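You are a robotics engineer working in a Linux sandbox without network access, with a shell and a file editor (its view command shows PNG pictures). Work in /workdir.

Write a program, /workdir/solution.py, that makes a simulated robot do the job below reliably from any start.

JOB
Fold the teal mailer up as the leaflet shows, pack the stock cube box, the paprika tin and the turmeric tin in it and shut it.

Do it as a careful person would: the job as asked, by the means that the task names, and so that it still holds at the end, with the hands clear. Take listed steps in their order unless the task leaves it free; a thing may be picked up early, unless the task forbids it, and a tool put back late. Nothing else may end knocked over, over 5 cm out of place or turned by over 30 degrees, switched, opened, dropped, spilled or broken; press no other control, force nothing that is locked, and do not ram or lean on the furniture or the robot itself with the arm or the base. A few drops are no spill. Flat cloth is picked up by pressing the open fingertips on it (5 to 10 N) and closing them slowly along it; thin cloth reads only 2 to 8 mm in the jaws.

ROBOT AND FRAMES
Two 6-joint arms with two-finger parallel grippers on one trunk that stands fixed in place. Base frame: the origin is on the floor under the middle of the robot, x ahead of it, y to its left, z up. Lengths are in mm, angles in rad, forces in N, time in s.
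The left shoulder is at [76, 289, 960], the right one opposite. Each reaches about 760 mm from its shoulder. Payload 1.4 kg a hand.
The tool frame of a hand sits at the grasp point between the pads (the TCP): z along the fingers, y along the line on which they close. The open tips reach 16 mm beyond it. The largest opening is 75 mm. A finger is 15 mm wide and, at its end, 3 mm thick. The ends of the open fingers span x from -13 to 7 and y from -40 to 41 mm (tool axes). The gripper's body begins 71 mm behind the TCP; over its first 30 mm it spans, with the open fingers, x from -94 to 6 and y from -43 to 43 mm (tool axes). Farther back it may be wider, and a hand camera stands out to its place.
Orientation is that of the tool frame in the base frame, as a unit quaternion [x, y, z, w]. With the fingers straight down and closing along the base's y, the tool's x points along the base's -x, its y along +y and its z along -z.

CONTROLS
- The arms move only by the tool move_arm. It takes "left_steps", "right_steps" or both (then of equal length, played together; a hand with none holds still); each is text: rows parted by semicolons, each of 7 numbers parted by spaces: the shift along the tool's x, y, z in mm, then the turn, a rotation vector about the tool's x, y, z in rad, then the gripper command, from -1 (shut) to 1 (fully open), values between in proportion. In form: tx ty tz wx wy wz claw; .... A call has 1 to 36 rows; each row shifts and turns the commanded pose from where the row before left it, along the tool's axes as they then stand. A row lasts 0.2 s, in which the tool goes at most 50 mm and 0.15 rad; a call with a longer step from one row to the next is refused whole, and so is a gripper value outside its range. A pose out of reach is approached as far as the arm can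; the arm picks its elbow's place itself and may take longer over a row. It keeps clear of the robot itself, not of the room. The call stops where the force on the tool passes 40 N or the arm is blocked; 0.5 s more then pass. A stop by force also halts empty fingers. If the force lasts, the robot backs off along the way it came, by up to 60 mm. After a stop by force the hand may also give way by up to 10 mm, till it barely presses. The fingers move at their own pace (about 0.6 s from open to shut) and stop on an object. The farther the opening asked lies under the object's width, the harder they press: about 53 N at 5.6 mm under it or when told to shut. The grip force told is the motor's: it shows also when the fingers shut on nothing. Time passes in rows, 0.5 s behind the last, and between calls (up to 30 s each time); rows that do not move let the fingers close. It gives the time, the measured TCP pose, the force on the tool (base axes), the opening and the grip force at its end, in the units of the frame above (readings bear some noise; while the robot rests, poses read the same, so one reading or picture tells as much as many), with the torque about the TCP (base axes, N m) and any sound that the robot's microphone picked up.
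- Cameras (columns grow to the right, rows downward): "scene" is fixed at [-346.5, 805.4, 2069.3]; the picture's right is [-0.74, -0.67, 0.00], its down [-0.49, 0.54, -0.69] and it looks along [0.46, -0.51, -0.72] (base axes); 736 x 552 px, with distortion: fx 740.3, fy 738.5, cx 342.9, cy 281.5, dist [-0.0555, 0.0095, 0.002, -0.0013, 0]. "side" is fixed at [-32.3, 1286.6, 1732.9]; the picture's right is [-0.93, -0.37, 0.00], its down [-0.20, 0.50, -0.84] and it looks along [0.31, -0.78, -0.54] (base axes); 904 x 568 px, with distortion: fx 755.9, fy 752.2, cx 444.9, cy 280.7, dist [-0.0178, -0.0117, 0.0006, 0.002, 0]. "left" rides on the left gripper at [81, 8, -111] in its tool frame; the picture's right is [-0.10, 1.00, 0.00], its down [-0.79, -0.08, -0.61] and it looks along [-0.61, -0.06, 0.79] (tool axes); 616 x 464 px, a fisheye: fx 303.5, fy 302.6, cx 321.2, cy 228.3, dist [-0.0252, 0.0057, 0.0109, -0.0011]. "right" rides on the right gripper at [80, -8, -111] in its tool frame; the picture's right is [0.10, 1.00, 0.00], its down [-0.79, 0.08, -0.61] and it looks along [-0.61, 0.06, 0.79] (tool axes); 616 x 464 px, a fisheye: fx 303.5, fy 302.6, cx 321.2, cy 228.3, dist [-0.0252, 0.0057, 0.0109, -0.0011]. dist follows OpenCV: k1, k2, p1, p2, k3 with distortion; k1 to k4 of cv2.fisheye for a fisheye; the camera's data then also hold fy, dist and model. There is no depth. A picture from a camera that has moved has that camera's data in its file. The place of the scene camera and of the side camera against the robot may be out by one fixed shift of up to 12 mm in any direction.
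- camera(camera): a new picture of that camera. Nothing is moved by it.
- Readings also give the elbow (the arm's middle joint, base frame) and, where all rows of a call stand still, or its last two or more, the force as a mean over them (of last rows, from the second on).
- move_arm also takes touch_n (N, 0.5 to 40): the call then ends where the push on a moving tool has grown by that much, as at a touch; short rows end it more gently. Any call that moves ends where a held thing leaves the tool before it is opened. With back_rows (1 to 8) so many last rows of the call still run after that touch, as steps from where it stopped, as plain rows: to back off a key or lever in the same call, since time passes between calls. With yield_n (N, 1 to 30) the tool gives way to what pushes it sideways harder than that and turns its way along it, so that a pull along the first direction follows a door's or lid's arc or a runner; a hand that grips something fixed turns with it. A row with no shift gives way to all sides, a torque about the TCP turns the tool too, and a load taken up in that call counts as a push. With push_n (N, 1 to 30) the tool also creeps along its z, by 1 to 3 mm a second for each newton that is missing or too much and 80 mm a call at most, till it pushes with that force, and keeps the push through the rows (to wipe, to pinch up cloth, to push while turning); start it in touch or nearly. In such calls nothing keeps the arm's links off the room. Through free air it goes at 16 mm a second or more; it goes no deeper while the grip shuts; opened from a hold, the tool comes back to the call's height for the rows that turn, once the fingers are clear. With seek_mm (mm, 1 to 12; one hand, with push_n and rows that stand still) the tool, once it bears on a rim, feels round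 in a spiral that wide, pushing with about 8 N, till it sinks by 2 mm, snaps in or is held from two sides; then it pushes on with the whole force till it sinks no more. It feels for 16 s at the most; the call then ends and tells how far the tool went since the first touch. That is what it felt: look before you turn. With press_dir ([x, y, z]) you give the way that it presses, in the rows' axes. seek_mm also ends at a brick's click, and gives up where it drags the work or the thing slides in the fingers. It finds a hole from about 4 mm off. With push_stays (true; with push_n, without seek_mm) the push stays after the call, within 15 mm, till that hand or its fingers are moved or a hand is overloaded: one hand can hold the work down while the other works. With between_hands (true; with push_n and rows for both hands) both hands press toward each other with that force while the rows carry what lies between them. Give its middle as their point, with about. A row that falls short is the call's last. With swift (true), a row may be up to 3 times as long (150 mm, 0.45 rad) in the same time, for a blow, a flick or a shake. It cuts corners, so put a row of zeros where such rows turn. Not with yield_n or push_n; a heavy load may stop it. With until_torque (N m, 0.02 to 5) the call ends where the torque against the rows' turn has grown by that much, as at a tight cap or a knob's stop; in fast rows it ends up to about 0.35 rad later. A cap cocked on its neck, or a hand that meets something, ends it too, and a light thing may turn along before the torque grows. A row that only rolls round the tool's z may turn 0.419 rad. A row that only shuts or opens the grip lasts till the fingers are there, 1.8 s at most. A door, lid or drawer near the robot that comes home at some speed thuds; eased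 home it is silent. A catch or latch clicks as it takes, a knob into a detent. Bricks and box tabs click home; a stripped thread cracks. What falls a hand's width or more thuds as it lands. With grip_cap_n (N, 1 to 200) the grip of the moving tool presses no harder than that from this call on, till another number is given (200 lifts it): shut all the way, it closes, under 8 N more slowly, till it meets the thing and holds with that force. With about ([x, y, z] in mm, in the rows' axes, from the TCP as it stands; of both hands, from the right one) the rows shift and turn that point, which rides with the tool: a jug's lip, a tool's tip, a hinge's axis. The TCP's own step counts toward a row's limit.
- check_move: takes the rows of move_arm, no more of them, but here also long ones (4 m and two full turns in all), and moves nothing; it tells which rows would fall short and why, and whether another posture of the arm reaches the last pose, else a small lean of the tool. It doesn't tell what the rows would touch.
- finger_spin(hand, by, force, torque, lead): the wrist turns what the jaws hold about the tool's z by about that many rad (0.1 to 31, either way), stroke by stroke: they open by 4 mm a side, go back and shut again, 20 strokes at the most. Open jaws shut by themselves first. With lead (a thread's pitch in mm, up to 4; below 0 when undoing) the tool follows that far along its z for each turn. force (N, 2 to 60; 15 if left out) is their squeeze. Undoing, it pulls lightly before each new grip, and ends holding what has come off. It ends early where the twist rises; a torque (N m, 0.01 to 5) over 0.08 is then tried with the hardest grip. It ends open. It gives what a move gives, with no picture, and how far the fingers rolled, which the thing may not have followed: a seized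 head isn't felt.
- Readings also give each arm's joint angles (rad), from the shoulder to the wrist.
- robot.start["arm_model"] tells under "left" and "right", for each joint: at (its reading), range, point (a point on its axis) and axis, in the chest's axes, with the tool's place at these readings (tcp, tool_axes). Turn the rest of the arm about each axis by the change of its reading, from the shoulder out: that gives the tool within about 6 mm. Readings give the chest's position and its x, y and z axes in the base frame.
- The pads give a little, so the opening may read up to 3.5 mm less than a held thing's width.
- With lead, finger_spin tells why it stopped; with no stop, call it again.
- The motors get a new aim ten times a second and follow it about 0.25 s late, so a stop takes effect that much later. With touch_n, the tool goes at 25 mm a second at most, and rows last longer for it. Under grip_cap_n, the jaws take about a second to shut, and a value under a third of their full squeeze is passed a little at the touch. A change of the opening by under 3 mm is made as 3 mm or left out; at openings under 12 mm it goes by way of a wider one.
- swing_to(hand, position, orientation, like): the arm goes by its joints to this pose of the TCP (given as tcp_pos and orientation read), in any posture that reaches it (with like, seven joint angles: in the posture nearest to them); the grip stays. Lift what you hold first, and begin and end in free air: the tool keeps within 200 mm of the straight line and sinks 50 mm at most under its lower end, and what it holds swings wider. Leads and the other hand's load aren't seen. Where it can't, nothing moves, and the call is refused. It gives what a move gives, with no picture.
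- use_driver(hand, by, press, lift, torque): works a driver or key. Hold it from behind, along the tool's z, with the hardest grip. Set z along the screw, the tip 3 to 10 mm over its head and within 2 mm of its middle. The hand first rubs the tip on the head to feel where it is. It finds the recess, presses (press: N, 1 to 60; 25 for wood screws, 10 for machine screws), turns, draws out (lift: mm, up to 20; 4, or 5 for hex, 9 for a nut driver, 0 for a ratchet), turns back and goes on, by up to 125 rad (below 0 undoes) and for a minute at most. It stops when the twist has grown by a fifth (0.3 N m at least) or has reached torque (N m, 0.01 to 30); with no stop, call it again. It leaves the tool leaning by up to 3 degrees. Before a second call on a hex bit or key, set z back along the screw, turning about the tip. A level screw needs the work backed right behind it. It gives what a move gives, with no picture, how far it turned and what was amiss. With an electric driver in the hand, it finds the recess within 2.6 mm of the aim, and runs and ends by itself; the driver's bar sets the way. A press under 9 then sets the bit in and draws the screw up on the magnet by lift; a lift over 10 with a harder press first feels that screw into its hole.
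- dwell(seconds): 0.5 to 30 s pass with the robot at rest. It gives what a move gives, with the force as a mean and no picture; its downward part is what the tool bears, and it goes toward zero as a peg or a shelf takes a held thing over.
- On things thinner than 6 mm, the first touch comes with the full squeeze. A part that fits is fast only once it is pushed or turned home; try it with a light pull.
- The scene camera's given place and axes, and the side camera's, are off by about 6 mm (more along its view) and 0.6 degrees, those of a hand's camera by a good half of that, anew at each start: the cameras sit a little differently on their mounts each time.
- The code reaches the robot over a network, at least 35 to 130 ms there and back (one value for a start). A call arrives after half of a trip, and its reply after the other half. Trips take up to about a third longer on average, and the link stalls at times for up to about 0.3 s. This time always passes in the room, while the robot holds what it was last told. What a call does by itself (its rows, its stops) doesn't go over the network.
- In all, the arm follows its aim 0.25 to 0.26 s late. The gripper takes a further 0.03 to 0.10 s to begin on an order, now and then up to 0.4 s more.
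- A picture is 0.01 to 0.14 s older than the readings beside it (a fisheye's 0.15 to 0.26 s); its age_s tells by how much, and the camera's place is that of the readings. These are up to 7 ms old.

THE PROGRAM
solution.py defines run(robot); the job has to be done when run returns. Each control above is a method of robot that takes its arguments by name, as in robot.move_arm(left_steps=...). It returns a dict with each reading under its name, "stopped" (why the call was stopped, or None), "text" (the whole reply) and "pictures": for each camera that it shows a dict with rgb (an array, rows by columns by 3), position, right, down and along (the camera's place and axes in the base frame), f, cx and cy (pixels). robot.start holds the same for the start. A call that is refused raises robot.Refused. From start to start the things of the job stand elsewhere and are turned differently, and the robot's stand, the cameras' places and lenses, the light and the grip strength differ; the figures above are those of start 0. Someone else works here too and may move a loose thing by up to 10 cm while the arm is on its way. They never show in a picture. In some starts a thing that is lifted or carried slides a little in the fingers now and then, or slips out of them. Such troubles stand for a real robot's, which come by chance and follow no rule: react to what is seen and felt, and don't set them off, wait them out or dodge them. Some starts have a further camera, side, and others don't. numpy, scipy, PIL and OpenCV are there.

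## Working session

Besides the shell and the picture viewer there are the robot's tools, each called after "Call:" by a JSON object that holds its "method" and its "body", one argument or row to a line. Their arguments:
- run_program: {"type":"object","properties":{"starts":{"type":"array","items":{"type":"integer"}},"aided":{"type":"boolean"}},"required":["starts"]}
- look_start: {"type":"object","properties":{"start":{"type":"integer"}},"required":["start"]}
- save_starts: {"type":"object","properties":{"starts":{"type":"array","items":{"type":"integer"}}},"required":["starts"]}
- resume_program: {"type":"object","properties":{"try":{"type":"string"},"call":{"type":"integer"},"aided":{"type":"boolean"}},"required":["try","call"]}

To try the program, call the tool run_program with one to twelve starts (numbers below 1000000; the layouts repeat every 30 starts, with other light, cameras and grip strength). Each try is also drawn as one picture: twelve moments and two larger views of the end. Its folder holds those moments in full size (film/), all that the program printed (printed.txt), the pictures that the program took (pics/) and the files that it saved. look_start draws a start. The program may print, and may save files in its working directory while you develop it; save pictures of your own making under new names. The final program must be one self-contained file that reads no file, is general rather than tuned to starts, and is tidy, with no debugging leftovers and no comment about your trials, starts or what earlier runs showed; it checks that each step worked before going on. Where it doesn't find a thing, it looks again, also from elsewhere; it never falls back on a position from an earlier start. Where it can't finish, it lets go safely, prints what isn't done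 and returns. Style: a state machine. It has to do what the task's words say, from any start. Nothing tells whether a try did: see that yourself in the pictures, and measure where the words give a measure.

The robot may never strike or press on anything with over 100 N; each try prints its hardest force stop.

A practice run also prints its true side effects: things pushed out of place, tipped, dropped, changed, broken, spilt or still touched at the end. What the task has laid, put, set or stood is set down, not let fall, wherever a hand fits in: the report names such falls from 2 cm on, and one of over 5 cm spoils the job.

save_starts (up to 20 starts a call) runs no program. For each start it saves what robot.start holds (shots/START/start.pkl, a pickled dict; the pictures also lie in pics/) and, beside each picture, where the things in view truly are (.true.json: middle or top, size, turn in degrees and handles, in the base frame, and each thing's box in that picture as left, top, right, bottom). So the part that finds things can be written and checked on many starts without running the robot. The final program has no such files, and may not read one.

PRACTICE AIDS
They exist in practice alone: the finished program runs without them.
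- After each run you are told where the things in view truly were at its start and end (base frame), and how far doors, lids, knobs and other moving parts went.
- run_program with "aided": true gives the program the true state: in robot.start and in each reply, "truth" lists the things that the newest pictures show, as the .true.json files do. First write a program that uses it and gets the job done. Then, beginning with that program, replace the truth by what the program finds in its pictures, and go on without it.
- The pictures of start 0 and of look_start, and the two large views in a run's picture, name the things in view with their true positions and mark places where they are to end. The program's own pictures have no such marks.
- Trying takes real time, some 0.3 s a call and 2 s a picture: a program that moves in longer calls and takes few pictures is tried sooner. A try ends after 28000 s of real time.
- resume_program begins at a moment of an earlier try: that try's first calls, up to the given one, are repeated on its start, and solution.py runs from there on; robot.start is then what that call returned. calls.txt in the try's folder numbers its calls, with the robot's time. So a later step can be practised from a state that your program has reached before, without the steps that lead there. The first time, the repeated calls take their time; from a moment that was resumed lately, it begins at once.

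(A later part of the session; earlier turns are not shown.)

```bash
cd /workdir; cat src/f_room.py src/g_hands.py
```

```text
# ---------------------------------------------------------------- keeping clear

def block(xs, ys, zs):
    return [(x, y, z) for x in xs for y in ys for z in zs]


def faces(corners):
    return np.unique(ConvexHull(corners).equations.round(4), axis=0)


FINGERTIP = np.array(block((-5, 6), (0, 3), (16,)), float)
FINGER = np.vstack([FINGERTIP, block((-33, 6), (0, 10), (-21,)), block((-75, 6), (0, 26), (-62, -71))])
PALM = np.array(block((-94, 6), (0, 43), (-56, -101)), float)
CAMERA = np.array(block((74, 102), (0, 20), (-95, -138)) + block((0,), (0, 8), (-117, -130)), float)
SOLIDS = [faces(FINGER), faces(PALM * (1, 2, 1) - (0, 43, 0)), faces(np.vstack([CAMERA, CAMERA * (1, -1, 1)]))]
FINGER_BALLS = np.array([(4, 1, 18, 5), (5, 10, -21, 5), (-33, 10, -17, 5), (-4, 27, -62, 5),
                         (-62, 17, -47, 6), (-93, 18, -58, 5)], float)
HAND_BALLS = np.array([(x, s * y, z, r) for s in (-1, 1) for x, y, z, r in
                       ((1, 38, -80, 4), (-93, 32, -79, 7), (-40, 42, -89, 6), (-22, 12, -86, 26), (-66, 12, -86, 26))]
                      + [(90, 0, -126, 18), (86, 0, -102, 9), (48, 0, -123, 9), (17, 0, -124, 8),
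                         (-45, 0, -122, 32), (-45, 0, -157, 32)], float)
WRIST_BALLS = np.array([(17, 7, 1538, 41), (-46, 1, 1541, 36), (13, 0, 1482, 47)], float)
FOREARM_BALLS = np.array([(15, -6, 1467, 44), (31, -3, 1422, 28), (28, 0, 1390, 30), (28, 0, 1360, 31),
                          (33, -10, 1310, 34), (38, -30, 1266, 40)], float)
RADII = np.concatenate([b[:, 3] for b in (FINGER_BALLS, FINGER_BALLS, HAND_BALLS, WRIST_BALLS, FOREARM_BALLS)])
TRUNK_FRONT, TRUNK_LOW, TRUNK_HIGH = 161.0, 789.0, 867.0


def balls(chain, q, width):
    """Centres of the balls that stand for an arm and its hand."""
    moved, s = chain.links(q), chain.side
    finger = FINGER_BALLS[:, :3] + (0, width / 2, 0)
    return np.vstack([carry(moved[5] @ chain.tool, np.vstack([finger, finger * (1, -1, 1), HAND_BALLS[:, :3]])),
                      carry(moved[3], (WRIST_BALLS[:, :3] + (0, 300, 0)) * (1, s, 1)),
                      carry(moved[2], (FOREARM_BALLS[:, :3] + (0, 300, 0)) * (1, s, 1))])


def gap_between(a, b):
    return (np.sqrt(((a[:, None] - b[None]) ** 2).sum(2)) - RADII[:, None] - RADII[None]).min()


def gap_to_points(T, width, points, ease):
    """The hand's distance from points; near the fingertips, which are meant to touch, it counts as more."""
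    P = (points - T[:3, 3]) @ T[:3, :3]
    P = P[(np.abs(P[:, 1]) < 85) & (np.abs(P[:, 0]) < 125) & (P[:, 2] < 40) & (P[:, 2] > -165)]
    if not len(P):
        return 25.0
    Q = np.c_[P[:, 0], np.abs(P[:, 1]) - width / 2, P[:, 2]]
    gaps = [(X @ F[:, :3].T + F[:, 3]).max(1) for X, F in zip((Q, P, P), SOLIDS)]
    gaps[0] += np.maximum(0, ease * (1 - np.linalg.norm(Q - TIP, axis=1) / 32))
    return min(g.min() for g in gaps)


def gap_to_table(T, width):
    corners = np.vstack([FINGER[4:] + (0, width / 2, 0), PALM, CAMERA])
    return (corners[:, [0, 2]] @ T[2, [0, 2]] - np.abs(corners[:, 1] * T[2, 1])).min() + T[2, 3] - TABLE


class Room:
    """What the arms have to keep clear of."""

    def __init__(self, body):
        self.body = body
        self.far = 900.0
        self.things = np.zeros((0, 3))

    def gaps(self, hand, T, width, mailer, ease=20.0, q=None):
        """Margins in mm (joint limits, trunk, leaflet, table, mailer, goods), and the arm's balls."""
        arm = self.body[hand]
        q = arm.chain.solve(T) - arm.errors[:6] if q is None else q
        centres = balls(arm.chain, q, width)
        x, z = centres[:, 0], centres[:, 2]
        trunk = np.hypot(np.maximum(x - TRUNK_FRONT, 0), np.maximum(z - TRUNK_HIGH, 0))
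        trunk += np.minimum(np.maximum(x - TRUNK_FRONT, z - TRUNK_HIGH), 0)
        cloud = mailer.cloud()
        tall = cloud[::3][cloud[::3, 2] > TABLE + 45]
        card = gap_to_points(T, width, cloud, ease) - 1.5
        if len(tall):
            card = min(card, (np.sqrt(((centres[-11:, None] - tall) ** 2).sum(2)).min(1) - RADII[-11:]).min())
        return vec(120 * leeway(q), (trunk - RADII).min() - 4, (self.far + 0.4 * (z - TABLE) - x - RADII).min() + 5,
                   gap_to_table(T, width), card, gap_to_points(T, width, self.things, 4.0)), centres

    def standing(self, hand):
        arm = self.body[hand]
        return balls(arm.chain, arm.aim, arm.width)

    def margins(self, moments):
        """Margins of moments, each a mailer and the steps that one hand or both are at."""
        out, idle = [], {}
        for mailer, steps in moments:
            centres = {}
            for hand in SIDE:
                if hand in steps:
                    gaps, centres[hand] = self.gaps(hand, steps[hand].T, steps[hand].width, mailer)
                    out += list(gaps)
                else:
                    centres[hand] = idle[hand] = idle[hand] if hand in idle else self.standing(hand)
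            out.append(gap_between(*centres.values()) - 6)
        return np.array(out)

    def best(self, build, free, tries=350):
        """Choose free values, given as (usual, spread), so that the moments built from them keep clear."""
        usual, spread = np.array(list(free.values()), float).T
        rng = np.random.default_rng(0)

        def cost(x):
            margins = self.margins(build(dict(zip(free, usual + spread * x))))
            tight = np.maximum(0, 14 - margins) / 7
            return (tight ** 2).sum() / 4 + tight.max() ** 3 + 0.25 * (x ** 2).sum() + (x ** 4).sum() / 4, margins.min()
        x, size = np.zeros(len(free)), 0.4
        least, margin = cost(x)
        for _ in range(tries):
            trial = x + size * rng.normal(size=len(x)) * (rng.random(len(x)) < 0.5)
            value, gap = cost(trial)
            if value < least:
                x, least, margin, size = trial, value, gap, min(0.7, size * 1.4)
            else:
                size = max(0.06, size * 0.96)
        return dict(zip(free, usual + spread * x)), margin

    def route(self, hand, goal, width, mailer):
        """Poses by which a hand gets to a goal, moving by its joints."""
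        arm, other = self.body[hand], self.standing(OTHER[hand])
        start, rng = arm.meant, np.random.default_rng(0)
        widths = {round(width), round(arm.width)}

        def margin(q):
            T = arm.true_pose(q, np.zeros(6))
            found = [self.gaps(hand, T, w, mailer, 0.0, q) for w in widths]
            return min(min(gaps[1:].min(), gaps[0] + 12, gap_between(centres, other) - 6) for gaps, centres in found)
        first, last = arm.aim, arm.joints_for(goal)
        need = min(14.0, margin(first) - 2, margin(last) - 2)
        for attempt in range(150):
            size = min(attempt * 12, 200)
            shifts = np.abs(rng.normal(size=(2, 3))) * size * (-0.25, 0.4 * SIDE[hand], 0.8)
            shifts[:, 0] += rng.normal(size=2) * 0.3 * size
            vias = [[], [pose(p=shifts[0]) @ blend(start, goal, 0.5)],
                    [pose(p=shifts[0]) @ start, pose(p=shifts[1]) @ goal]][min(attempt, 1 + attempt % 2)]
            joints = [first] + [arm.joints_for(T) for T in vias] + [last]
            if all(margin(a + (b - a) * t) >= need for a, b in zip(joints, joints[1:])
                   for t in np.linspace(0, 1, 2 + int(np.abs(b - a).max() / 0.06))[1:]):
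                return vias + [goal]
        raise Trouble(f'no clear way for the {hand} hand')


# ---------------------------------------------------------------- working with the hands

UP = vec(0, 0, 1)
LEVEL = vec(1, 1, 0)
HOLDING = 16.0


def attitude(mailer, heading, back, left):
    """A hand that points down, is turned by a heading and then leans to the mailer's back and left."""
    return mailer.frame[:3, :3] @ turn(np.radians([-left, back, 0])) @ rz(heading) @ DOWN


def between(A, B, t):
    return blend(pose(A), pose(B), float(np.clip(t, 0, 1)))[:3, :3]


def touching(R, point, towards, width=0.0, finger=0):
    """The pose in which the shut tips, or the tip of one finger (+1 or -1), bear on a point from a direction."""
    corners = FINGERTIP + (0, width / 2, 0)
    corners = (corners * (1, finger, 1) if finger else np.vstack([corners, corners * (1, -1, 1)])) @ R.T
    middle = corners.mean(0)
    return pose(R, point - middle - towards * ((corners - middle) @ towards).max())


def capped(v, size):
    return v * min(1.0, size / (np.linalg.norm(v) + 1e-9))


def shifted(T, by):
    return pose(p=by) @ T


def drawn_back(T, mm):
    return T @ pose(p=(0, 0, -mm))


class Hands:
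    """Planned moves of the two hands round the mailer."""

    def __init__(self, body):
        self.body, self.room, self.mailer = body, Room(body), None

    def go(self, paths, **options):
        if not self.body.move(paths, **options):
            raise Trouble('a hand met something: ' + self.body.reading['stopped'])

    def travel(self, hand, goal, width):
        vias = self.room.route(hand, goal, width, self.mailer)
        self.go({hand: [Step(T, width=width) for T in vias]}, speed=200, spin=0.7, by_joints=True)

    def rest(self, hand):
        s, (x, y, _) = SIDE[hand], self.mailer.place
        place = vec(290, s * max(s * y + 250, 200), 930)
        self.travel(hand, pose(rz(-45 * s) @ ry(-5) @ DOWN, place), 0.0)

    def holding(self, p, u, v):
        """Steps that bring the shut tips down on the floor: above it, just over it, and pressing."""
        m = self.mailer
        R = attitude(m, p['hold heading'], p['hold back'], p['hold left'])
        T = touching(R, m.spot('floor', u, v, 3.0), -UP)
        return [Step(shifted(drawn_back(T, 30), 30 * UP), width=0.0), Step(shifted(T, 4 * UP), width=0.0, speed=70),
                Step(T, -HOLDING * UP, width=0.0, speed=25)]

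    def plan(self, options):
        """Of several ways to fold, each a hand, a builder of paths and its free values, the one that keeps clearest."""
        found = []
        for hand, build, free in options:
            def moments(p):
                down, *paths = build(p)
                path, other = sum(paths, []), OTHER[hand]
                return [(m, {hand: step, other: down[2 * (0 < k < len(path) - 1)]}) for k, (m, step) in enumerate(path)]
            p, margin = self.room.best(moments, free)
            found.append((margin, hand, build(p), p, moments(p)))
            if margin > 6:
                break
        margin, hand, paths, p, self.moments = max(found, key=lambda way: way[0])
        self.note(f'plan {hand} {margin:.1f} ' + ' '.join(f'{k}={v:.0f}' for k, v in p.items()))
        return hand, paths

    def fold(self, options, seconds):
        """One hand holds the floor down; the other goes in, bears on the card, dwells and comes out."""
        hand, (down, inward, bearing, outward) = self.plan(options)
        if self.body.robot is None:
            return
        other = OTHER[hand]
        self.travel(other, down[0].T, 0.0)
        self.travel(hand, inward[0][1].T, inward[0][1].width)
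        self.go({other: down[1:]})
        self.play(hand, [step for _, step in inward[1:]], 50)
        slid = self.bear(hand, [step for _, step in inward[-1:] + bearing], down[2])
        self.body.robot.dwell(seconds=seconds)
        self.note('held')
        self.go({hand: [step.changed(slid) for _, step in outward], other: down[2].changed(slid)}, speed=70)
        self.go({other: [step.changed(slid) for step in down[1::-1]]})
        self.mailer = outward[-1][0]

    def bear(self, hand, steps, hold):
        """Follow steps against the card's spring, pushing harder where the hand lags. Gives how far the mailer slid."""
        arm, holder, last = self.body[hand], self.body[OTHER[hand]], len(steps) - 1
        pin, slid, extra, done, way = hold.tip(holder.now), np.zeros(3), np.zeros(3), 0.0, None
        for _ in range(last + 6):
            aim = min(done + 1, last)
            k = min(int(aim - 1e-6), last - 1)
            stride = steps[k + 1].tip() - steps[k].tip()
            extra, way = extra if way is None else turn(np.cross(way, unit(stride))) @ extra, unit(stride)
            step = steps[k].towards(steps[k + 1], aim - k).changed(slid, extra)
            self.go({hand: step, OTHER[hand]: hold.changed(force=capped(-0.5 * step.push[:3] * LEVEL, 0.25 * HOLDING))}, speed=60)
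            moved = (hold.tip(holder.now) - pin) * LEVEL
            lag, slid = step.tip() - step.tip(arm.now) + moved - slid, moved
            self.note(f'{aim:.1f} lag {lag @ way:.0f} {np.round(self.mailer.frame[:3, :3].T @ lag)} push {self.mailer.frame[:3, :3].T @ step.push[:3]} slid {np.round(slid[:2])}')
            done = aim - np.clip((lag @ way - 4) / np.linalg.norm(stride), 0, 0.8)
            extra = capped(0.85 * extra + 0.13 * lag, 7.0)
            if aim == last and lag @ way < 3:
                break
        return slid

    def play(self, hand, steps, speed):
        self.go({hand: steps}, speed=speed)

    def note(self, tag):
        pass
```

```bash
cd /workdir; cat src/h_folds.py src/z_dev.py x_dev.py x_cal.py off.py
```

```text
# ---------------------------------------------------------------- the folds

def springs_to(angle):
    """Where a crease comes to rest after it has been held at an angle."""
    return max(0.0, 0.62 * angle - 6)


def resists(mailer, name, length, start):
    """Torque in N mm with which a crease of some length, at rest at a start angle, pushes back."""
    return length * np.clip(0.06 * (mailer.angles[name] - start), 0.0, 1.6)


def holder(hand, heading, back, out, spread=(35, 15, 15)):
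    s = SIDE[hand]
    return dict(zip(('hold heading', 'hold back', 'hold left'), zip((s * heading, back, s * out), spread)))


class Folds(Hands):

    def pinch_up(self, hands, name, at, length, top, seconds, hinge_of=None, press=18, squeeze=10):
        """Kink a flat panel up: one fingertip pins the card behind its crease, the other pad lifts its edge."""
        m = self.mailer
        hinge = m.frame @ PANELS[hinge_of or name][1]
        out = hinge[:3, 0]
        crease = hinge[:3, 3] + hinge[:3, 1] * (hinge[:3, 1] @ (m.spot('floor', *at) - hinge[:3, 3])) + 1.5 * UP
        wide = min(75.0, length + 19)

        def build(p, way):
            def placed(behind, angle, gap=0.0):
                dx = length * cosd(angle) + 1.5 * sind(angle) + behind + gap
                dy = length * sind(angle) - 1.5 * cosd(angle) - 1.5 - (angle == 0)
                width, lifted = np.hypot(dx, dy), angle > 0
                y, z = way * (out * dx + UP * dy) / width, (out * dy - UP * dx) / width
                R = np.c_[np.cross(y, z), y, z] @ ry(-p['tilt'])
                corner = vec(6 if p['tilt'] > 0 else -5, -way * (width / 2 + 3 * lifted), 16)
                return Step(pose(R, crease - (behind + 3 * lifted) * out - R @ corner), -press * UP, width - 3 * (gap == 0),
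                            -way * width * (0.5 if lifted else 0.05))
            seat = placed(wide - length - 5.5, 0, 5.5)
            seat.speed, room = 15, wide - length - 10
            lift = [placed(room * (1 - top * t / 50), top * t) for t in (0.25, 0.5, 0.75, 1)]
            lower = placed(room * (1 - top / 50), 0.45 * top).changed(force=6 * UP)
            for step in lift + [lower]:
                step.width = length - 12
            return [Step(shifted(seat.T, mm * UP), width=wide) for mm in (40, 4)] + [seat], placed(room, 0), lift, lower
        plans = []
        for hand in hands:
            for way in (-1, 1):
                def moments(p):
                    down, _, lift, _ = build(p, way)
                    return [(m, {hand: down[0]}), (m, {hand: down[2]}), (m.bent({name: top}), {hand: Step(lift[-1].T, width=length + 6)})]
                p, margin = self.room.best(lambda p: [(bent.bent({}, (name,)), steps) for bent, steps in moments(p)], {'tilt': (0, 20)}, 40)
                plans.append((min(margin, 7) - abs(p['tilt']) / 20 - 0.01 * len(plans), hand, way, p))
        margin, hand, way, p = max(plans)
        self.note(f'pinch {name} {hand} {way} {p["tilt"]:.0f} {margin:.1f}')
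        if self.body.robot is None:
            return
        down, pinch, lift, lower = build(p, way)
        self.travel(hand, down[0].T, wide)
        self.go({hand: down[1:]}, speed=60)
        self.go({hand: [pinch] * 4}, grip_cap_n=15)
        self.note(f'shut w{self.body[hand].width:.1f} F{self.body[hand].force}')
        self.go({hand: lift}, spin=0.4, grip_cap_n=squeeze)
        self.note(f'lifted w{self.body[hand].width:.1f} F{self.body[hand].force}')
        if self.body[hand].width > length - 9:
            self.body.hear(self.body.robot.dwell(seconds=seconds))
        self.note(f'held w{self.body[hand].width:.1f}')
        self.go({hand: lower}, spin=0.5)
        loose = Step(lower.T, lower.push[:3], min(75.0, self.body[hand].width + 3), lower.push[3])
        self.go({hand: [loose, loose, Step(shifted(lower.T, 6 * UP), speed=100), Step(shifted(lower.T, 40 * UP), width=75.0)]},
                grip_cap_n=200)
        self.mailer = m.bent({name: 0.55 * top - 6})
        return hand

    def raise_front(self, top=132):
        m, start = self.mailer, self.mailer.angles['front']

        def way(hand):
            s = SIDE[hand]

            def build(p):
                first = attitude(m, p['heading'], p['back'], p['left'])
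                last = attitude(m, p['heading'], p['end back'], p['end left'])
                v, inward, bearing = p['v'], [], []
                finger = int(np.sign(first[:, 1] @ m.way(-1, 0, 0)))
                edge = m.spot('front', -117, v)
                sunk = min(edge[2] - TABLE, 11)
                slope = np.tan(np.radians(-p['back']))
                foot = touching(first, edge + m.way(slope * (sunk - 1.5), 0, 0), m.way(1, 0, 0), 75, finger)
                foot[2, 3] = touching(first, edge - sunk * UP, -UP, 75, finger)[2, 3]
                for by, press, speed in (((-30, 0, 40), 0, None), ((-12, 0, 6), 0, None), ((-7, 0, 0), 3, 10), ((2, 0, 0), 3, 10)):
                    inward.append((m, Step(shifted(foot, m.way(*by)), -press * UP, 75, 37 * finger, speed)))
                inward[-1][1].push[:3] += m.way(5, 0, 0)
                for angle in np.linspace(start + 12, top, int((top - start) / 14) + 1):
                    bent = m.bent({'front': angle})
                    width = np.interp(angle, (55, 110), (75, 28))
                    if angle < 55:
                        T = shifted(foot, bent.spot('front', -117, v) - edge)
                    else:
                        T = touching(between(first, last, (angle - 55) / 50), bent.spot('front', -59 - 48, v),
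                                     bent.inward('front'), width, finger)
                    push = resists(bent, 'front', 190, start) / np.interp(angle, (55, 70), (58, 48)) * bent.inward('front')
                    bearing.append((bent, Step(T, push + m.way(np.interp(angle, (25, 50), (4, 0)), 0, 0), width, finger * width / 2)))
                rest = m.bent({'front': springs_to(top)})
                outward = [(bent, Step(step.T, 0.3 * step.push[:3], step.width, step.push[3])) for bent, step in bearing[-2::-1]
                           if bent.angles['front'] > rest.angles['front']]
                clear = shifted(touching(first, rest.spot('front', -59 - 48, v), rest.inward('front'), 60, finger), m.way(-12, 0, 0))
                outward += [(rest, Step(clear, width=60)), (rest, Step(shifted(clear, m.way(-5, 10 * s, 50)), width=60))]
                return self.holding(p, p['hold u'], v - s * p['apart']), inward, bearing, outward
            return hand, build, {'heading': (-90 * s, 3), 'back': (-35, 5), 'left': (0, 3), 'end back': (-20, 15),
                                 'end left': (15 * s, 15), 'v': (20 * s, 25), 'hold u': (20, 10), 'apart': (25, 15),
                                 **holder(OTHER[hand], -70, 0, 40)}
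        self.fold([way('left'), way('right')], 8)

    def raise_back(self, hands, top=132):
        m, start = self.mailer, self.mailer.angles['back']

        def way(hand):
            s, wing = SIDE[hand], f'{hand} wing'
            soft = (wing, f'{hand} back ear')

            def build(p):
                def lying(lean, skew):
                    return m.frame[:3, :3] @ rz(-s * skew) @ rx(-s * lean) @ rz(s * p['roll']) @ DOWN
                low, flat, last = lying(p['low lean'], p['skew']), lying(p['lean'], p['skew']), lying(p['end lean'], p['end skew'])
                inward, bearing = [], []
                for v, w, press, speed in ((175, 45, 0, None), (152, 9, 0, None), (144, 0, 1, 15), (124, 0, 1, 20)):
                    T = touching(low, carry(m.frame, (174, s * v, w)), -UP)
                    inward.append((m.bent({}, soft), Step(T, -press * UP, 0.0, speed=speed)))
                for v, push in ((104, 2), (86, 3.5)):
                    T = touching(low, carry(m.frame, (174, s * v, 1)), -UP)
                    bearing.append((m.bent({}, soft + ('lid', 'flap')), Step(T, m.way(0, -push * s, 0), 0.0)))
                for angle, r, v in ((10, 114, 82), (24, 112, 80), (39, 108, 78), (55, 102, 74), (71, 92, 68),
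                                    (86, 78, 66), (102, 66, 66), (117, 57, 66), (top, 52, 66)):
                    bent = m.bent({'back': angle, wing: 30, 'lid': 0.1 * max(0, r - 58)}, soft + ('lid',) * (angle < 75))
                    name = 'lid' if r > 58 else 'back'
                    R = between(low, flat, angle / 20) if angle < 80 else between(flat, last, (angle - 80) / 50)
                    T = touching(R, bent.spot(name, 59 + r, s * v), bent.inward(name))
                    push = resists(bent, 'back', 190, -6) / r * bent.inward('back') + m.way(0, -2 * s * (angle < 75), 0)
                    bearing.append((bent, Step(T, push, 0.0)))
                if start > 40:
                    bearing = [(bent, step) for bent, step in bearing if bent.angles['back'] > max(start - 8, 50)]
                    near = shifted(bearing[0][1].T, -20 * bearing[0][0].inward('back'))
                    inward = [(m, Step(T, width=0.0)) for T in (drawn_back(near, 100), near)]
                rest = m.bent({'back': springs_to(top)}, soft)
                outward = [(bent, Step(step.T, 0.3 * step.push[:3], 0.0)) for bent, step in bearing[-2::-1]
                           if bent.angles['back'] > rest.angles['back']]
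                clear = touching(flat, rest.spot('back', 59 + 80, s * 70, -14), rest.inward('back'))
                outward += [(rest, Step(clear, width=0.0)), (rest, Step(drawn_back(clear, 100), width=0.0))]
                return self.holding(p, p['hold u'], s * (66 - p['apart'])), inward, bearing, outward
            return hand, build, {'low lean': (54, 4), 'lean': (64, 6), 'skew': (0, 12), 'roll': (0, 8), 'end lean': (50, 15),
                                 'end skew': (0, 20), 'hold u': (4, 6), 'apart': (30, 15), **holder(OTHER[hand], -98, -49, 12, (12, 8, 12))}
        self.fold([way(hand) for hand in hands], 8)


# ---- development aids
import pickle, os, sys
np.set_printoptions(precision=1, suppress=True, linewidth=200)
SHORT={'front wall':'F','back wall':'B','left front ear':'eLF','right front ear':'eRF','left back ear':'eLB','right back ear':'eRB','left outer wall':'oL','right outer wall':'oR','left wall top':'tL','right wall top':'tR','left inner wall':'iL','right inner wall':'iR','lid':'lid','left lid wing':'wL','right lid wing':'wR','tuck flap':'flap'}
def truth(r):
    return {t['name'].replace('teal mailer ',''):t for t in r.get('truth') or []}
LAST={}
def tline(r):
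    T=truth(r);m=T.get('teal mailer');s=''
    if m: s=f"M({m['centre'][0]:.0f},{m['centre'][1]:.0f},{m['centre'][2]:.0f},{m['yaw']+90:.0f},t{m['tilt']})"
    return s+' '+' '.join(f"{k}={T[n]['now']:.1f}" for n,k in SHORT.items() if n in T and abs(T[n]['now'])>=1.5)
class Counted:
    def __init__(s,robot,n=0): s._r=robot;s.n=n;s.start=robot.start;s.Refused=robot.Refused;s.last=robot.start
    def __getattr__(s,k):
        f=getattr(s._r,k)
        def g(**a):
            s.n+=1;s.last=f(**a)
            if k!='camera': LAST.clear()
            LAST.update({n:t['now'] for n,t in truth(s.last).items() if 'now' in t});return s.last
        return g
def checkpoint(name,body,**more):
    r=body.robot;body.robot=None;rd=body.reading;body.reading=None
    pickle.dump(dict(n=r.n,arms={h:{k:v for k,v in a.__dict__.items() if k!='chain'} for h,a in body.arms.items()},**more),open(f'ck_{name}.pkl','wb'));body.robot=r;body.reading=rd
    print(f'CHECKPOINT {name} call {r.n}')
def restore(robot,path):
    d=pickle.load(open('/workdir/runs/'+path,'rb'));robot=Counted(robot,d['n'])
    if 'left_tcp_pos' not in robot.start: robot.start=robot.dwell(seconds=0.5)
    body=Body(robot)
    for h in SIDE: body[h].__dict__.update(d['arms'][h])
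    for h in SIDE: body[h].push=np.r_[body[h].push,0][:4]
    return body,d
TN={'front':'front wall','back':'back wall','lid':'lid','flap':'tuck flap'}
for h_ in SIDE: TN.update({f'{h_} front ear':f'{h_} front ear',f'{h_} back ear':f'{h_} back ear',f'{h_} outer':f'{h_} outer wall',f'{h_} top':f'{h_} wall top',f'{h_} inner':f'{h_} inner wall',f'{h_} wing':f'{h_} lid wing'})
def true_mailer(r,m):
    T=truth(r);A=dict(m.angles)
    for n,t in TN.items():
        if t in T: A[n]=T[t]['now']
        elif t in LAST: A[n]=LAST[t]
    if 'teal mailer' not in T: return Mailer(m.place,A)
    c=T['teal mailer'];pl=vec(*c['centre'][:2],(c['yaw']+180)%180-90);z=Mailer((0,0,0),A);P=[(0,0)];Q=[c['centre'][:2]]
    for n,t in TN.items():
        if t in T and n not in('lid','flap') and 'wing' not in n and all(TN[q] in T for q in TN if q in (PANELS[n][0],)):
            o=PANELS[n][1][:3,3].copy()
            if 'ear' in n: o[0]=np.sign(o[0])*89
            P.append(carry(z.fold(n),o)[:2]);Q.append(T[t]['pivot'][:2])
    P,Q=np.array(P),np.array(Q)
    x=least_squares(lambda x:np.r_[(P@rz(x[2])[:2,:2].T+x[:2]-Q).ravel(),x[2]-pl[2]],pl,loss='soft_l1').x
    return Mailer(x,A)
def mline(m): return f'({m.place[0]:.1f},{m.place[1]:.1f},{m.place[2]:.1f}) '+' '.join(f"{SHORT[TN[n]]}={a:.0f}" for n,a in m.angles.items() if abs(a)>.5)
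def draw(moments,out,body=None):
    from PIL import Image,ImageDraw
    views=[np.array([[0,-1,0],[-1,0,0],[0,0,1.]]),np.array([[0,-1,0],[0,0,-1],[-1,0,0.]]),np.array([[-1,0,0],[0,0,-1],[0,1,0.]])]
    S=.62;W,H=400,290;im=Image.new('RGB',(W*3,H*len(moments)),'white');d=ImageDraw.Draw(im)
    for i,(m,steps) in enumerate(moments):
        for j,V in enumerate(views):
            c=m.frame[:3,3]+(0,0,130 if j else 0);f=lambda P:((np.asarray(P)-c)@V.T)*S+(W*j+W/2,H*i+H/2+(30 if j else 0),0);polys=[]
            for n,(_,_,o) in PANELS.items(): polys.append((f(carry(m.fold(n),np.c_[o,o[:,0]*0+1.5])),(90,200,190)))
            for h,s in steps.items():
                col=(255,150,150) if h=='left' else (150,150,255);F=FINGER+(0,s.width/2,0)
                for X in(F,F*(1,-1,1),np.vstack([PALM,PALM*(1,-1,1)]),np.vstack([CAMERA,CAMERA*(1,-1,1)])):
                    P=f(carry(s.T,X));polys.append((P[ConvexHull(P[:,:2],qhull_options='QJ').vertices],col))
                ch=Chain(SIDE[h]);B=f(balls(ch,ch.solve(s.T),s.width))
                for p,r in zip(B[-11:],RADII[-11:]*S): d.ellipse([p[0]-r,p[1]-r,p[0]+r,p[1]+r],outline=col)
            for P,col in sorted(polys,key=lambda t:t[0][:,2].mean()): d.polygon([tuple(p[:2]) for p in P],fill=col,outline='black')
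    im.save(out)
def explain(room,moments):
    N='joint trunk easel table card goods'.split()
    for i,(m,steps) in enumerate(moments):
        g=room.margins([(m,steps)]);names=[f'{h[0]}:{n}' for h in SIDE if h in steps for n in N]+['arms']
        s=' '.join(f'{n}={v:.0f}' for n,v in zip(names,g) if v<8)
        if s: print('  ',i,s)
class Dev(Folds):
    slow=False
    def note(s,tag):
        if s.body.robot is None: return print('  ',tag)
        print('  ',tag,tline(s.body.robot.last),s.body.reading['stopped'] or '',*s.body.sounds);s.body.sounds.clear()
    def play(s,hand,steps,speed):
        if not s.slow: s.go({hand:steps},speed=speed);return s.note('moved')
        for k,st in enumerate(steps):
            s.go({hand:[st]},speed=speed);a=s.body[hand];I=inverse(s.mailer.frame)
            s.note(f"{k} tip{carry(I,st.tip(a.now))} off{I[:3,:3]@(st.tip(a.now)-st.tip())} w{a.width:.0f} F{I[:3,:3]@a.force}")
    def sync(s,cams=('left','right','scene','side')):
        for c in cams:
            s.body.look(c);s.mailer=true_mailer(s.body.robot.last,s.mailer)
        print('STATE',mline(s.mailer))
    def save(s,name): checkpoint(name,s.body,place=s.mailer.place,angles=s.mailer.angles)
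def resume(robot,path):
    b,d=restore(robot,path);j=Dev(b);j.mailer=Mailer(d['place'],d.get('angles'));j.room.far=700;return j
PARK={h:pose(DOWN,[270,400*SIDE[h],950]) for h in SIDE}
def quick_cal(robot):
    robot=Counted(robot);b=Body(robot);m=truth(robot.start)['teal mailer'];place=vec(*m['centre'][:2],m['yaw']+90);rng=np.random.default_rng(1)
    b.move({'right':PARK['right']},speed=240,by_joints=True);shots=[];M=frame_of(place)
    for h in SIDE:
        n=0;ms=[];s=SIDE[h];C=[]
        while len(C)<8:
            R=rz(rng.uniform(-70,70)-s*10+(20 if s<0 else 0))@ry(rng.uniform(-40,15))@rx(rng.uniform(-25,25))@DOWN
            T=pose(R,M[:3,3]+[rng.uniform(-60,90),rng.uniform(-120,120),rng.uniform(70,130)])
            if leeway(b[h].joints_for(T))>.12: C.append(T)
        while C:
            T=C.pop(np.argmin([np.abs(b[h].joints_for(T)-b[h].q).max() for T in C]))
            b.move({h:[T,T]},speed=200,spin=.7,by_joints=True);v=b.look(h)
            cam,w,n=camera_over_blank(v,inverse(M)@v.pose);x=find_mount(v,MOUNTS[h])
            if x is not None: ms.append(x)
            if n>60: shots.append((v,cam,w))
        b[h].mount=MOUNTS[h]@nudge(np.median(ms,0))
        b.move({h:PARK[h]},speed=240,by_joints=True)
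    p,rms=calibrate(b,shots,place);print('place',place,p,'rms',rms,len(shots))
    for h in SIDE: print(h,b[h].errors/ERROR_SIZE)
    return b,p
exec(open('lib.py').read());exec(open('src/z_dev.py').read());exec(open('x_dev.py').read())
import time
st=pickle.load(open('shots/11/start.pkl','rb'))
class R_: start=st
def offline(place,angles={},far=None):
    b=Body(R_);b.robot=None;j=Dev(b);j.mailer=Mailer(place).bent(angles);j.room.far=far or place[0]+300
    for h in SIDE: b[h].aim=b[h].chain.solve(pose(DOWN,(270,450*SIDE[h],950)));b[h].width=0
    return j
def show(j,idx=None,out='/tmp/plan.png'):
    p,margin,M=j.plan;print({k:round(v) for k,v in p.items()},round(margin,1));explain(j.room,M)
    if idx: draw([M[i] for i in idx],out)
def show(j,idx=None,out='/tmp/plan.png'):
    M=j.moments;explain(j.room,M)
    if idx: draw([M[i] for i in idx],out)
```

```bash
cd /workdir; cat src/b_cam.py src/d_flat.py; cat e.py
```

```text
# ---------------------------------------------------------------- cameras

MOUNTS = {'left': nudge(vec(80.4, 7.8, -111.1, -0.497, -0.547, 1.601)),
          'right': nudge(vec(80.3, -8.0, -111.0, -0.534, -0.484, 1.415))}


class View:
    """A picture with its lens and the pose of its camera."""

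    def __init__(self, picture):
        self.rgb = np.asarray(picture['rgb'])
        self.focal = vec(picture['f'], picture.get('fy', picture['f']))
        self.centre = vec(picture['cx'], picture['cy'])
        self.dist = np.r_[picture.get('dist', []), np.zeros(5)][:5]
        self.fisheye = picture.get('model') == 'fisheye'
        u, _, vt = np.linalg.svd(np.array([picture[k] for k in ('right', 'down', 'along')], float).T)
        self.pose = pose(u @ vt, picture['position'])
        self.size = self.rgb.shape[1::-1]
        colour = self.rgb.astype(np.float32)
        red, green, blue = colour.transpose(2, 0, 1)
        self.light = colour.mean(2)
        self.teal = (np.minimum(green, 1.15 * blue) - red) / (self.light + 10)

    def lens(self, X):
        """Pixels of points given in the camera's own axes."""
        d = self.dist
        if self.fisheye:
            r = np.hypot(X[..., 0], X[..., 1]) + 1e-9
            angle = np.minimum(np.arctan2(r, X[..., 2]), 1.9)
            s = angle * angle
            flat = X[..., :2] * (angle * (1 + s * (d[0] + s * (d[1] + s * (d[2] + s * d[3])))) / r)[..., None]
        else:
            depth = np.maximum(X[..., 2], 1.0)
            a, b = X[..., 0] / depth, X[..., 1] / depth
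            s = np.minimum(a * a + b * b, 2.0)
            k = 1 + s * (d[0] + s * (d[1] + s * d[4]))
            flat = np.stack([a * k + 2 * d[2] * a * b + d[3] * (s + 2 * a * a),
                             b * k + 2 * d[3] * a * b + d[2] * (s + 2 * b * b)], -1)
        return flat * self.focal + self.centre

    def project(self, points, camera=None):
        camera = self.pose if camera is None else camera
        return self.lens((np.asarray(points, float) - camera[:3, 3]) @ camera[:3, :3])

    def rays(self, pixels):
        """Directions of pixels, in the camera's own axes."""
        pixels = np.asarray(pixels, float).reshape(-1, 2)
        flat = (pixels - self.centre) / self.focal
        guess = flat.copy()
        for _ in range(8):
            r = np.linalg.norm(guess, axis=1, keepdims=True) + 1e-9
            if self.fisheye:
                X = np.c_[guess / r * np.sin(r), np.cos(r)]
            else:
                X = np.c_[guess, np.ones(len(guess))] / np.sqrt(1 + r * r)
            guess += flat - (self.lens(X) - self.centre) / self.focal
        return X

    def on_plane(self, pixels, height):
        rays = self.rays(pixels) @ self.pose[:3, :3].T
        return self.pose[:3, 3] + rays * ((height - self.pose[2, 3]) / rays[:, 2:])


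def sample(image, pixels, outside=0.0):
    return map_coordinates(image, [pixels[..., 1], pixels[..., 0]], order=1, cval=outside)


def across(view, points, along, camera):
    """Pixels of points on edges, and the edges' unit normals in the picture."""
    pixels = view.project(points, camera)
    tangent = view.project(points + along, camera) - pixels
    normal = np.c_[-tangent[:, 1], tangent[:, 0]]
    return pixels, normal / (np.linalg.norm(normal, axis=1, keepdims=True) + 1e-9)


def find_steps(image, pixels, normals, reach):
    """Along each normal the strongest rise of the image: offset, height, and the values either side."""
    offsets = np.arange(-reach - 1.5, reach + 1.6, 0.25)
    line = sample(image, pixels[:, None] + offsets[None, :, None] * normals[:, None])
    rise = line[:, 12:] - line[:, :-12]
    best = rise.argmax(1)
    rows = np.arange(len(best))
    window = line[rows[:, None], best[:, None] + np.arange(13)]
    height = rise[rows, best] * (best > 0) * (best < rise.shape[1] - 1)
    share = np.clip((window - window[:, :1]) / np.maximum(height, 1e-6)[:, None], 0, 1)
    where = offsets[best] + 0.25 * (12.5 - share.sum(1))
    return where, height, window[:, 0], window[:, -1]


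FINGER_EDGES = (((-6.2, 37.5, 14.6), (-32.1, 37.5, -21.4), 14, -1),
                ((3.9, 37.5, 14.6), (-3.8, 37.5, 14.6), 5, -1),
                ((5.6, 41.3, 13.0), (5.6, 44.4, -4.4), 14, 1),
                ((5.6, 38.2, 14.6), (5.6, 39.5, 14.6), 3, 0))


def find_mount(view, nominal):
    """How a hand camera sits on its tool, from the outline of the open fingertips."""
    points, along, outward = [], [], []
    for side in (-1, 1):
        for a, b, count, facing in FINGER_EDGES:
            a, b = vec(*a) * (1, side, 1), vec(*b) * (1, side, 1)
            points += list(a + np.linspace(0.05, 0.95, count)[:, None] * (b - a))
            along += [unit(b - a)] * count
            outward += [facing * side] * count
    points, along, outward = np.array(points), np.array(along), np.array(outward)
    x, green = np.zeros(6), view.rgb[..., 1].astype(np.float32)
    for reach in (14, 7, 3, 2):
        pixels, normals = across(view, points, along, nominal @ nudge(x))
        normals *= np.where(outward != 0, np.sign(normals[:, 0] * outward), -np.sign(normals[:, 1]))[:, None]
        where, height, dark, _ = find_steps(np.log(green + 30), pixels, normals, reach)
        if reach < 4:
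            where = find_steps(green, pixels, normals, reach)[0]
        good = (height > 0.25) & (dark < np.log(140))
        seen = pixels + where[:, None] * normals

        def misfit(x):
            off = ((view.project(points, nominal @ nudge(x)) - seen) * normals).sum(1)
            return np.r_[off * good / 0.4, x[:3] / 3, x[3:] / 0.005]
        x = least_squares(misfit, x, loss='soft_l1').x
    return x if good.mean() > 0.6 else None


HALF_OUTLINE = [(-117, 10), (-117, 95), (-114.5, 95), (-112, 127), (-99, 150), (-66, 150), (-64, 148), (-64, 97),
                (-60, 97), (-60, 157), (-56, 157), (-53, 219), (53, 219), (56, 157), (60, 157), (60, 97), (64, 97),
                (64, 148), (66, 150), (99, 150), (112, 127), (114.5, 95), (117, 95), (117, 88), (121, 88),
                (125, 101), (135, 114), (150, 126), (167, 136), (207, 136), (224, 88), (232, 88), (232, 83), (265, 83), (277, 77), (283, 63)]
OUTLINE = np.array(HALF_OUTLINE + [(u, -v) for u, v in HALF_OUTLINE[::-1]], float)
CARD = 2.5
TABLE = 740.0


def outline_points():
    points, along = [], []
    for a, b in zip(OUTLINE[:-1], OUTLINE[1:]):
        length = np.linalg.norm(b - a)
        slit = max(abs(abs(a[0]) - 62), abs(abs(b[0]) - 62)) < 3
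        if length > 22 and not slit:
            t = np.arange(3, length - 2, 4)[:, None] / length
            points += list(a + t * (b - a))
            along += [(b - a) / length] * len(t)
    count = len(points)
    return np.c_[points, np.full(count, CARD)], np.c_[along, np.zeros(count)]


def camera_over_blank(view, camera, reaches=(30, 18, 9, 4, 2, 2)):
    """Refine a camera's pose in the flat blank's frame. Gives the pose, its weight and the count of edge points."""
    points, along = outline_points()
    x = np.zeros(6)
    for reach in reaches:
        guess = camera @ nudge(x)
        pixels, normals = across(view, points, along, guess)
        inward = view.project(points - np.cross((0, 0, 1), along), guess) - pixels
        normals *= np.sign((inward * normals).sum(1))[:, None]
        where, height, _, _ = find_steps(view.teal, pixels, normals, reach)
        seen = pixels + where[:, None] * normals
        good = (height > 0.12) & (sample(view.light, seen - 3 * normals) > 0.9 * sample(view.light, seen + 3 * normals))
        if good.sum() < 30:
            return camera, None, 0

        def misfit(x):
            off = ((view.project(points[good], camera @ nudge(x)) - seen[good]) * normals[good]).sum(1)
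            return np.r_[off, x[:3] / 30, x[3:] / 0.2]
        fit = least_squares(misfit, x, loss='cauchy', f_scale=max(0.6, reach / 5))
        x = fit.x
    spread = np.linalg.inv(fit.jac.T @ fit.jac) * 0.5 ** 2 + np.diag([0.3 ** 2] * 3 + [0.002 ** 2] * 3)
    return camera @ nudge(x), np.linalg.cholesky(np.linalg.inv(spread)).T, int((abs(fit.fun[:-6]) < 0.8).sum())


def frame_of(place):
    return pose(rz(place[2]), (place[0], place[1], TABLE))


def calibrate(body, shots, place):
    """Fit both arms' errors and the blank's place to pictures of the flat blank."""
    size = len(ERROR_SIZE)
    loads = [body[view.name].chain.load(view.q) for view, _, _ in shots]

    def misfit(x):
        blank, out = frame_of(place + x[:3]), [x[3:], x[:3] / 100]
        for (view, camera, weight), load in zip(shots, loads):
            arm = body[view.name]
            errors = (x[3:3 + size] if view.name == 'left' else x[3 + size:]) * ERROR_SIZE
            D = inverse(blank @ camera) @ arm.true_pose(view.q, view.strain, errors, load) @ arm.mount
            out.append(weight @ np.r_[D[:3, 3], cv2.Rodrigues(D[:3, :3])[0].ravel()])
        return np.concatenate(out)
    fit = least_squares(misfit, np.zeros(3 + 2 * size), loss='soft_l1', f_scale=2.0, max_nfev=25)
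    body['left'].errors = fit.x[3:3 + size] * ERROR_SIZE
    body['right'].errors = fit.x[3 + size:] * ERROR_SIZE
    return place + fit.x[:3], np.sqrt(np.mean(fit.fun[3 + 2 * size:] ** 2))
def run(robot):
    j=resume(robot,'035_start11/ck_wing.pkl');j.sync(['side'])
    j.raise_back(['left']);j.rest('left');j.rest('right');j.sync();j.save('back')
    h=j.pinch_up(['left'],'front',(-59,35),58,23,5);j.rest(h);j.sync(['side']);j.save('set')
    j.raise_front();j.rest('left');j.rest('right');j.sync();j.save('front')
```

View /workdir/start0/pics/000_scene.png

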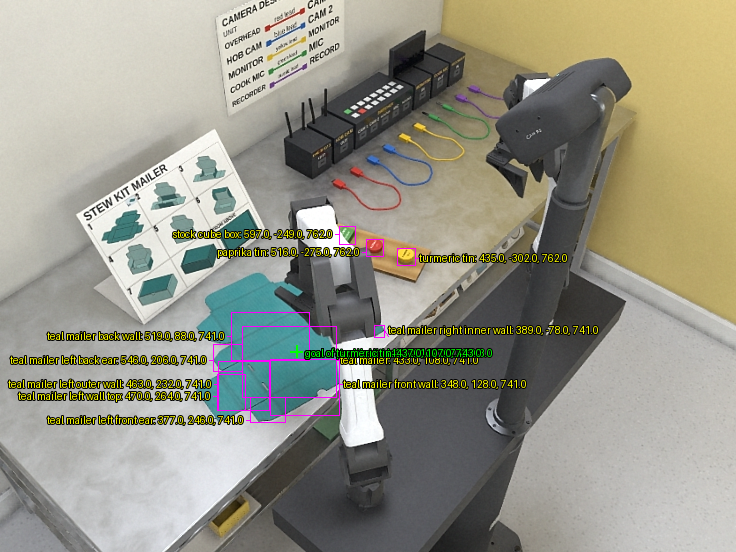

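```bash
cd /workdir; tail -n 25 runs/036_start11/printed.txt; ls runs/036_start11; tail -n 4 runs/036_start11/calls.txt | cut -c1-900; cat g3.py
```

```text
Traceback (most recent call last):
  File "solution.py", line 1130, in run
    j.raise_front();j.rest('left');j.rest('right');j.sync();j.save('front')
    ~~~~~~~~~~~~~^^
  File "solution.py", line 995, in raise_front
    self.fold([way('left'), way('right')], 8)
    ~~~~~~~~~^^^^^^^^^^^^^^^^^^^^^^^^^^^^^^^^
  File "solution.py", line 850, in fold
    slid = self.bear(hand, [step for _, step in inward[-1:] + bearing], down[2])
  File "solution.py", line 867, in bear
    self.go({hand: step, OTHER[hand]: hold.changed(force=capped(-0.5 * step.push[:3] * LEVEL, 0.25 * HOLDING))}, speed=60)
    ~~~~~~~^^^^^^^^^^^^^^^^^^^^^^^^^^^^^^^^^^^^^^^^^^^^^^^^^^^^^^^^^^^^^^^^^^^^^^^^^^^^^^^^^^^^^^^^^^^^^^^^^^^^^^^^^^^^^^^
  File "solution.py", line 804, in go
    if not self.body.move(paths, **options):
           ~~~~~~~~~~~~~~^^^^^^^^^^^^^^^^^^
  File "solution.py", line 439, in move
    return self.play(rows, **options)
           ~~~~~~~~~^^^^^^^^^^^^^^^^^
  File "solution.py", line 411, in play
    raise Trouble(short[0])
<run_path>.Trouble: left hand out of reach, approached as far as the arm can: row 2 (row 2: the arm would meet the other arm; short by 11.0 mm and 0.017 rad)
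calls.txt
ck_back.pkl
ck_set.pkl
film
film.png
pics
printed.txt
solution.py
90 158.4 s move_arm
91 162.5 s move_arm
92 163.4 s move_arm
93 164.4 s move_arm
import numpy as np,pickle
from scipy.optimize import least_squares
np.set_printoptions(precision=0,suppress=True,linewidth=200)
AA,BB=pickle.load(open('guard_data.pkl','rb'))
FA=np.array([a[0] for a in AA]);FB=np.array([a[1] for a in AA]);Wd=np.array([a[2] for a in AA],float);L=np.array([a[3] for a in AA])
FC=np.array([a[0] for a in BB]);WC=np.array([a[1] for a in BB],float);LC=np.array([a[2] for a in BB])
# symmetric pairs: link,x,y,z,r,finger,mirror
S=[(4,0,2,10,7,1,1),(4,-5,6,-20,12,1,1),(4,-25,3,-20,8,1,1),(4,-10,10,-55,15,1,1),(4,-45,5,-50,10,1,1),(4,-85,10,-62,8,1,1),
(4,-8,35,-82,12,0,1),(4,-88,30,-80,12,0,1),(4,-44,20,-90,25,0,1),(4,-44,0,-125,32,0,0),(4,-44,0,-160,32,0,0),(4,90,7,-122,14,0,0),(4,80,5,-105,12,0,0),(4,50,3,-124,9,0,0),(4,15,0,-124,9,0,0),
(2,18,0,1545,36,0,0),(2,-45,0,1542,36,0,0),(2,13,0,1490,44,0,0),(1,25,0,1470,47,0,0),(1,22,0,1420,32,0,0),(1,30,0,1360,32,0,0),(1,35,0,1300,38,0,0)]
S=np.array(S,float);idx=np.r_[np.arange(len(S)),np.nonzero(S[:,6])[0]];sg=np.r_[np.ones(len(S)),-np.ones(int(S[:,6].sum()))]
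lk=S[idx,0].astype(int);fs=S[idx,5]*sg;X0=S[:,1:5].copy()
def full(X): Y=X[idx].copy();Y[:,1]*=sg;return Y
def cen(F,Y,W):
    P=Y[None,:,:3]+(W[:,None]*fs[None]/2)[...,None]*np.array([0,1,0]);G=F[:,lk]
    return (G[...,:3,:3]@P[...,None])[...,0]+G[...,:3,3],G[...,:3,:3]
def boxgap(C,Y,B): 
    dx=C[...,0]-B[0];dz=np.maximum(C[...,2]-B[2],B[1]-C[...,2]);return np.where((dx>0)|(dz>0),np.hypot(np.maximum(dx,0),np.maximum(dz,0)),np.maximum(dx,dz))-Y[:,3]
x=np.r_[X0.ravel(),130,850,900];ar=np.arange(len(L));ac=np.arange(len(LC))
for outer in range(8):
    Y=full(x[:-3].reshape(-1,4));A,_=cen(FA,Y,Wd);B,_=cen(FB,Y,Wd);gap=np.linalg.norm(A[:,:,None]-B[:,None],axis=3)-Y[None,:,None,3]-Y[None,None,:,3]
    i,j=np.unravel_index(gap.reshape(len(L),-1).argmin(1),gap.shape[1:]);k=boxgap(cen(FC,Y,WC)[0],Y,x[-3:]).argmin(1)
    def one(F,Y,W,i,ar):
        P=Y[i,:3]+(W*fs[i]/2)[:,None]*np.array([0,1,0]);G=F[ar,lk[i]];return (G[:,:3,:3]@P[...,None])[...,0]+G[:,:3,3]
    xp=x.copy()
    def res(x):
        Y=full(x[:-3].reshape(-1,4));g=np.linalg.norm(one(FA,Y,Wd,i,ar)-one(FB,Y,Wd,j,ar),axis=1)-Y[i,3]-Y[j,3];c=boxgap(one(FC,Y,WC,k,ac),Y[k],x[-3:])
        return np.r_[np.where(L==1,g,np.minimum(g,0)),np.where(LC==1,c,np.minimum(c,0)),(x[:-3]-X0.ravel())*.7,(x-xp)*.7]
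    r=res(x);e=r[:len(L)][L==1];c=r[len(L):len(L)+len(LC)][LC==1];print(outer,np.percentile(e,[1,5,25,50,75,95,99]),np.percentile(c,[1,5,25,50,75,95,99]),x[-3:])
    x=least_squares(res,x,loss='soft_l1',f_scale=4,max_nfev=8).x
X=x[:-3].reshape(-1,4)
for n in range(len(S)): print(int(S[n,0]),X[n],S[n,5:],(idx[i]==n)[L==1].sum()+(idx[j]==n)[L==1].sum(),(idx[k]==n)[LC==1].sum())
```

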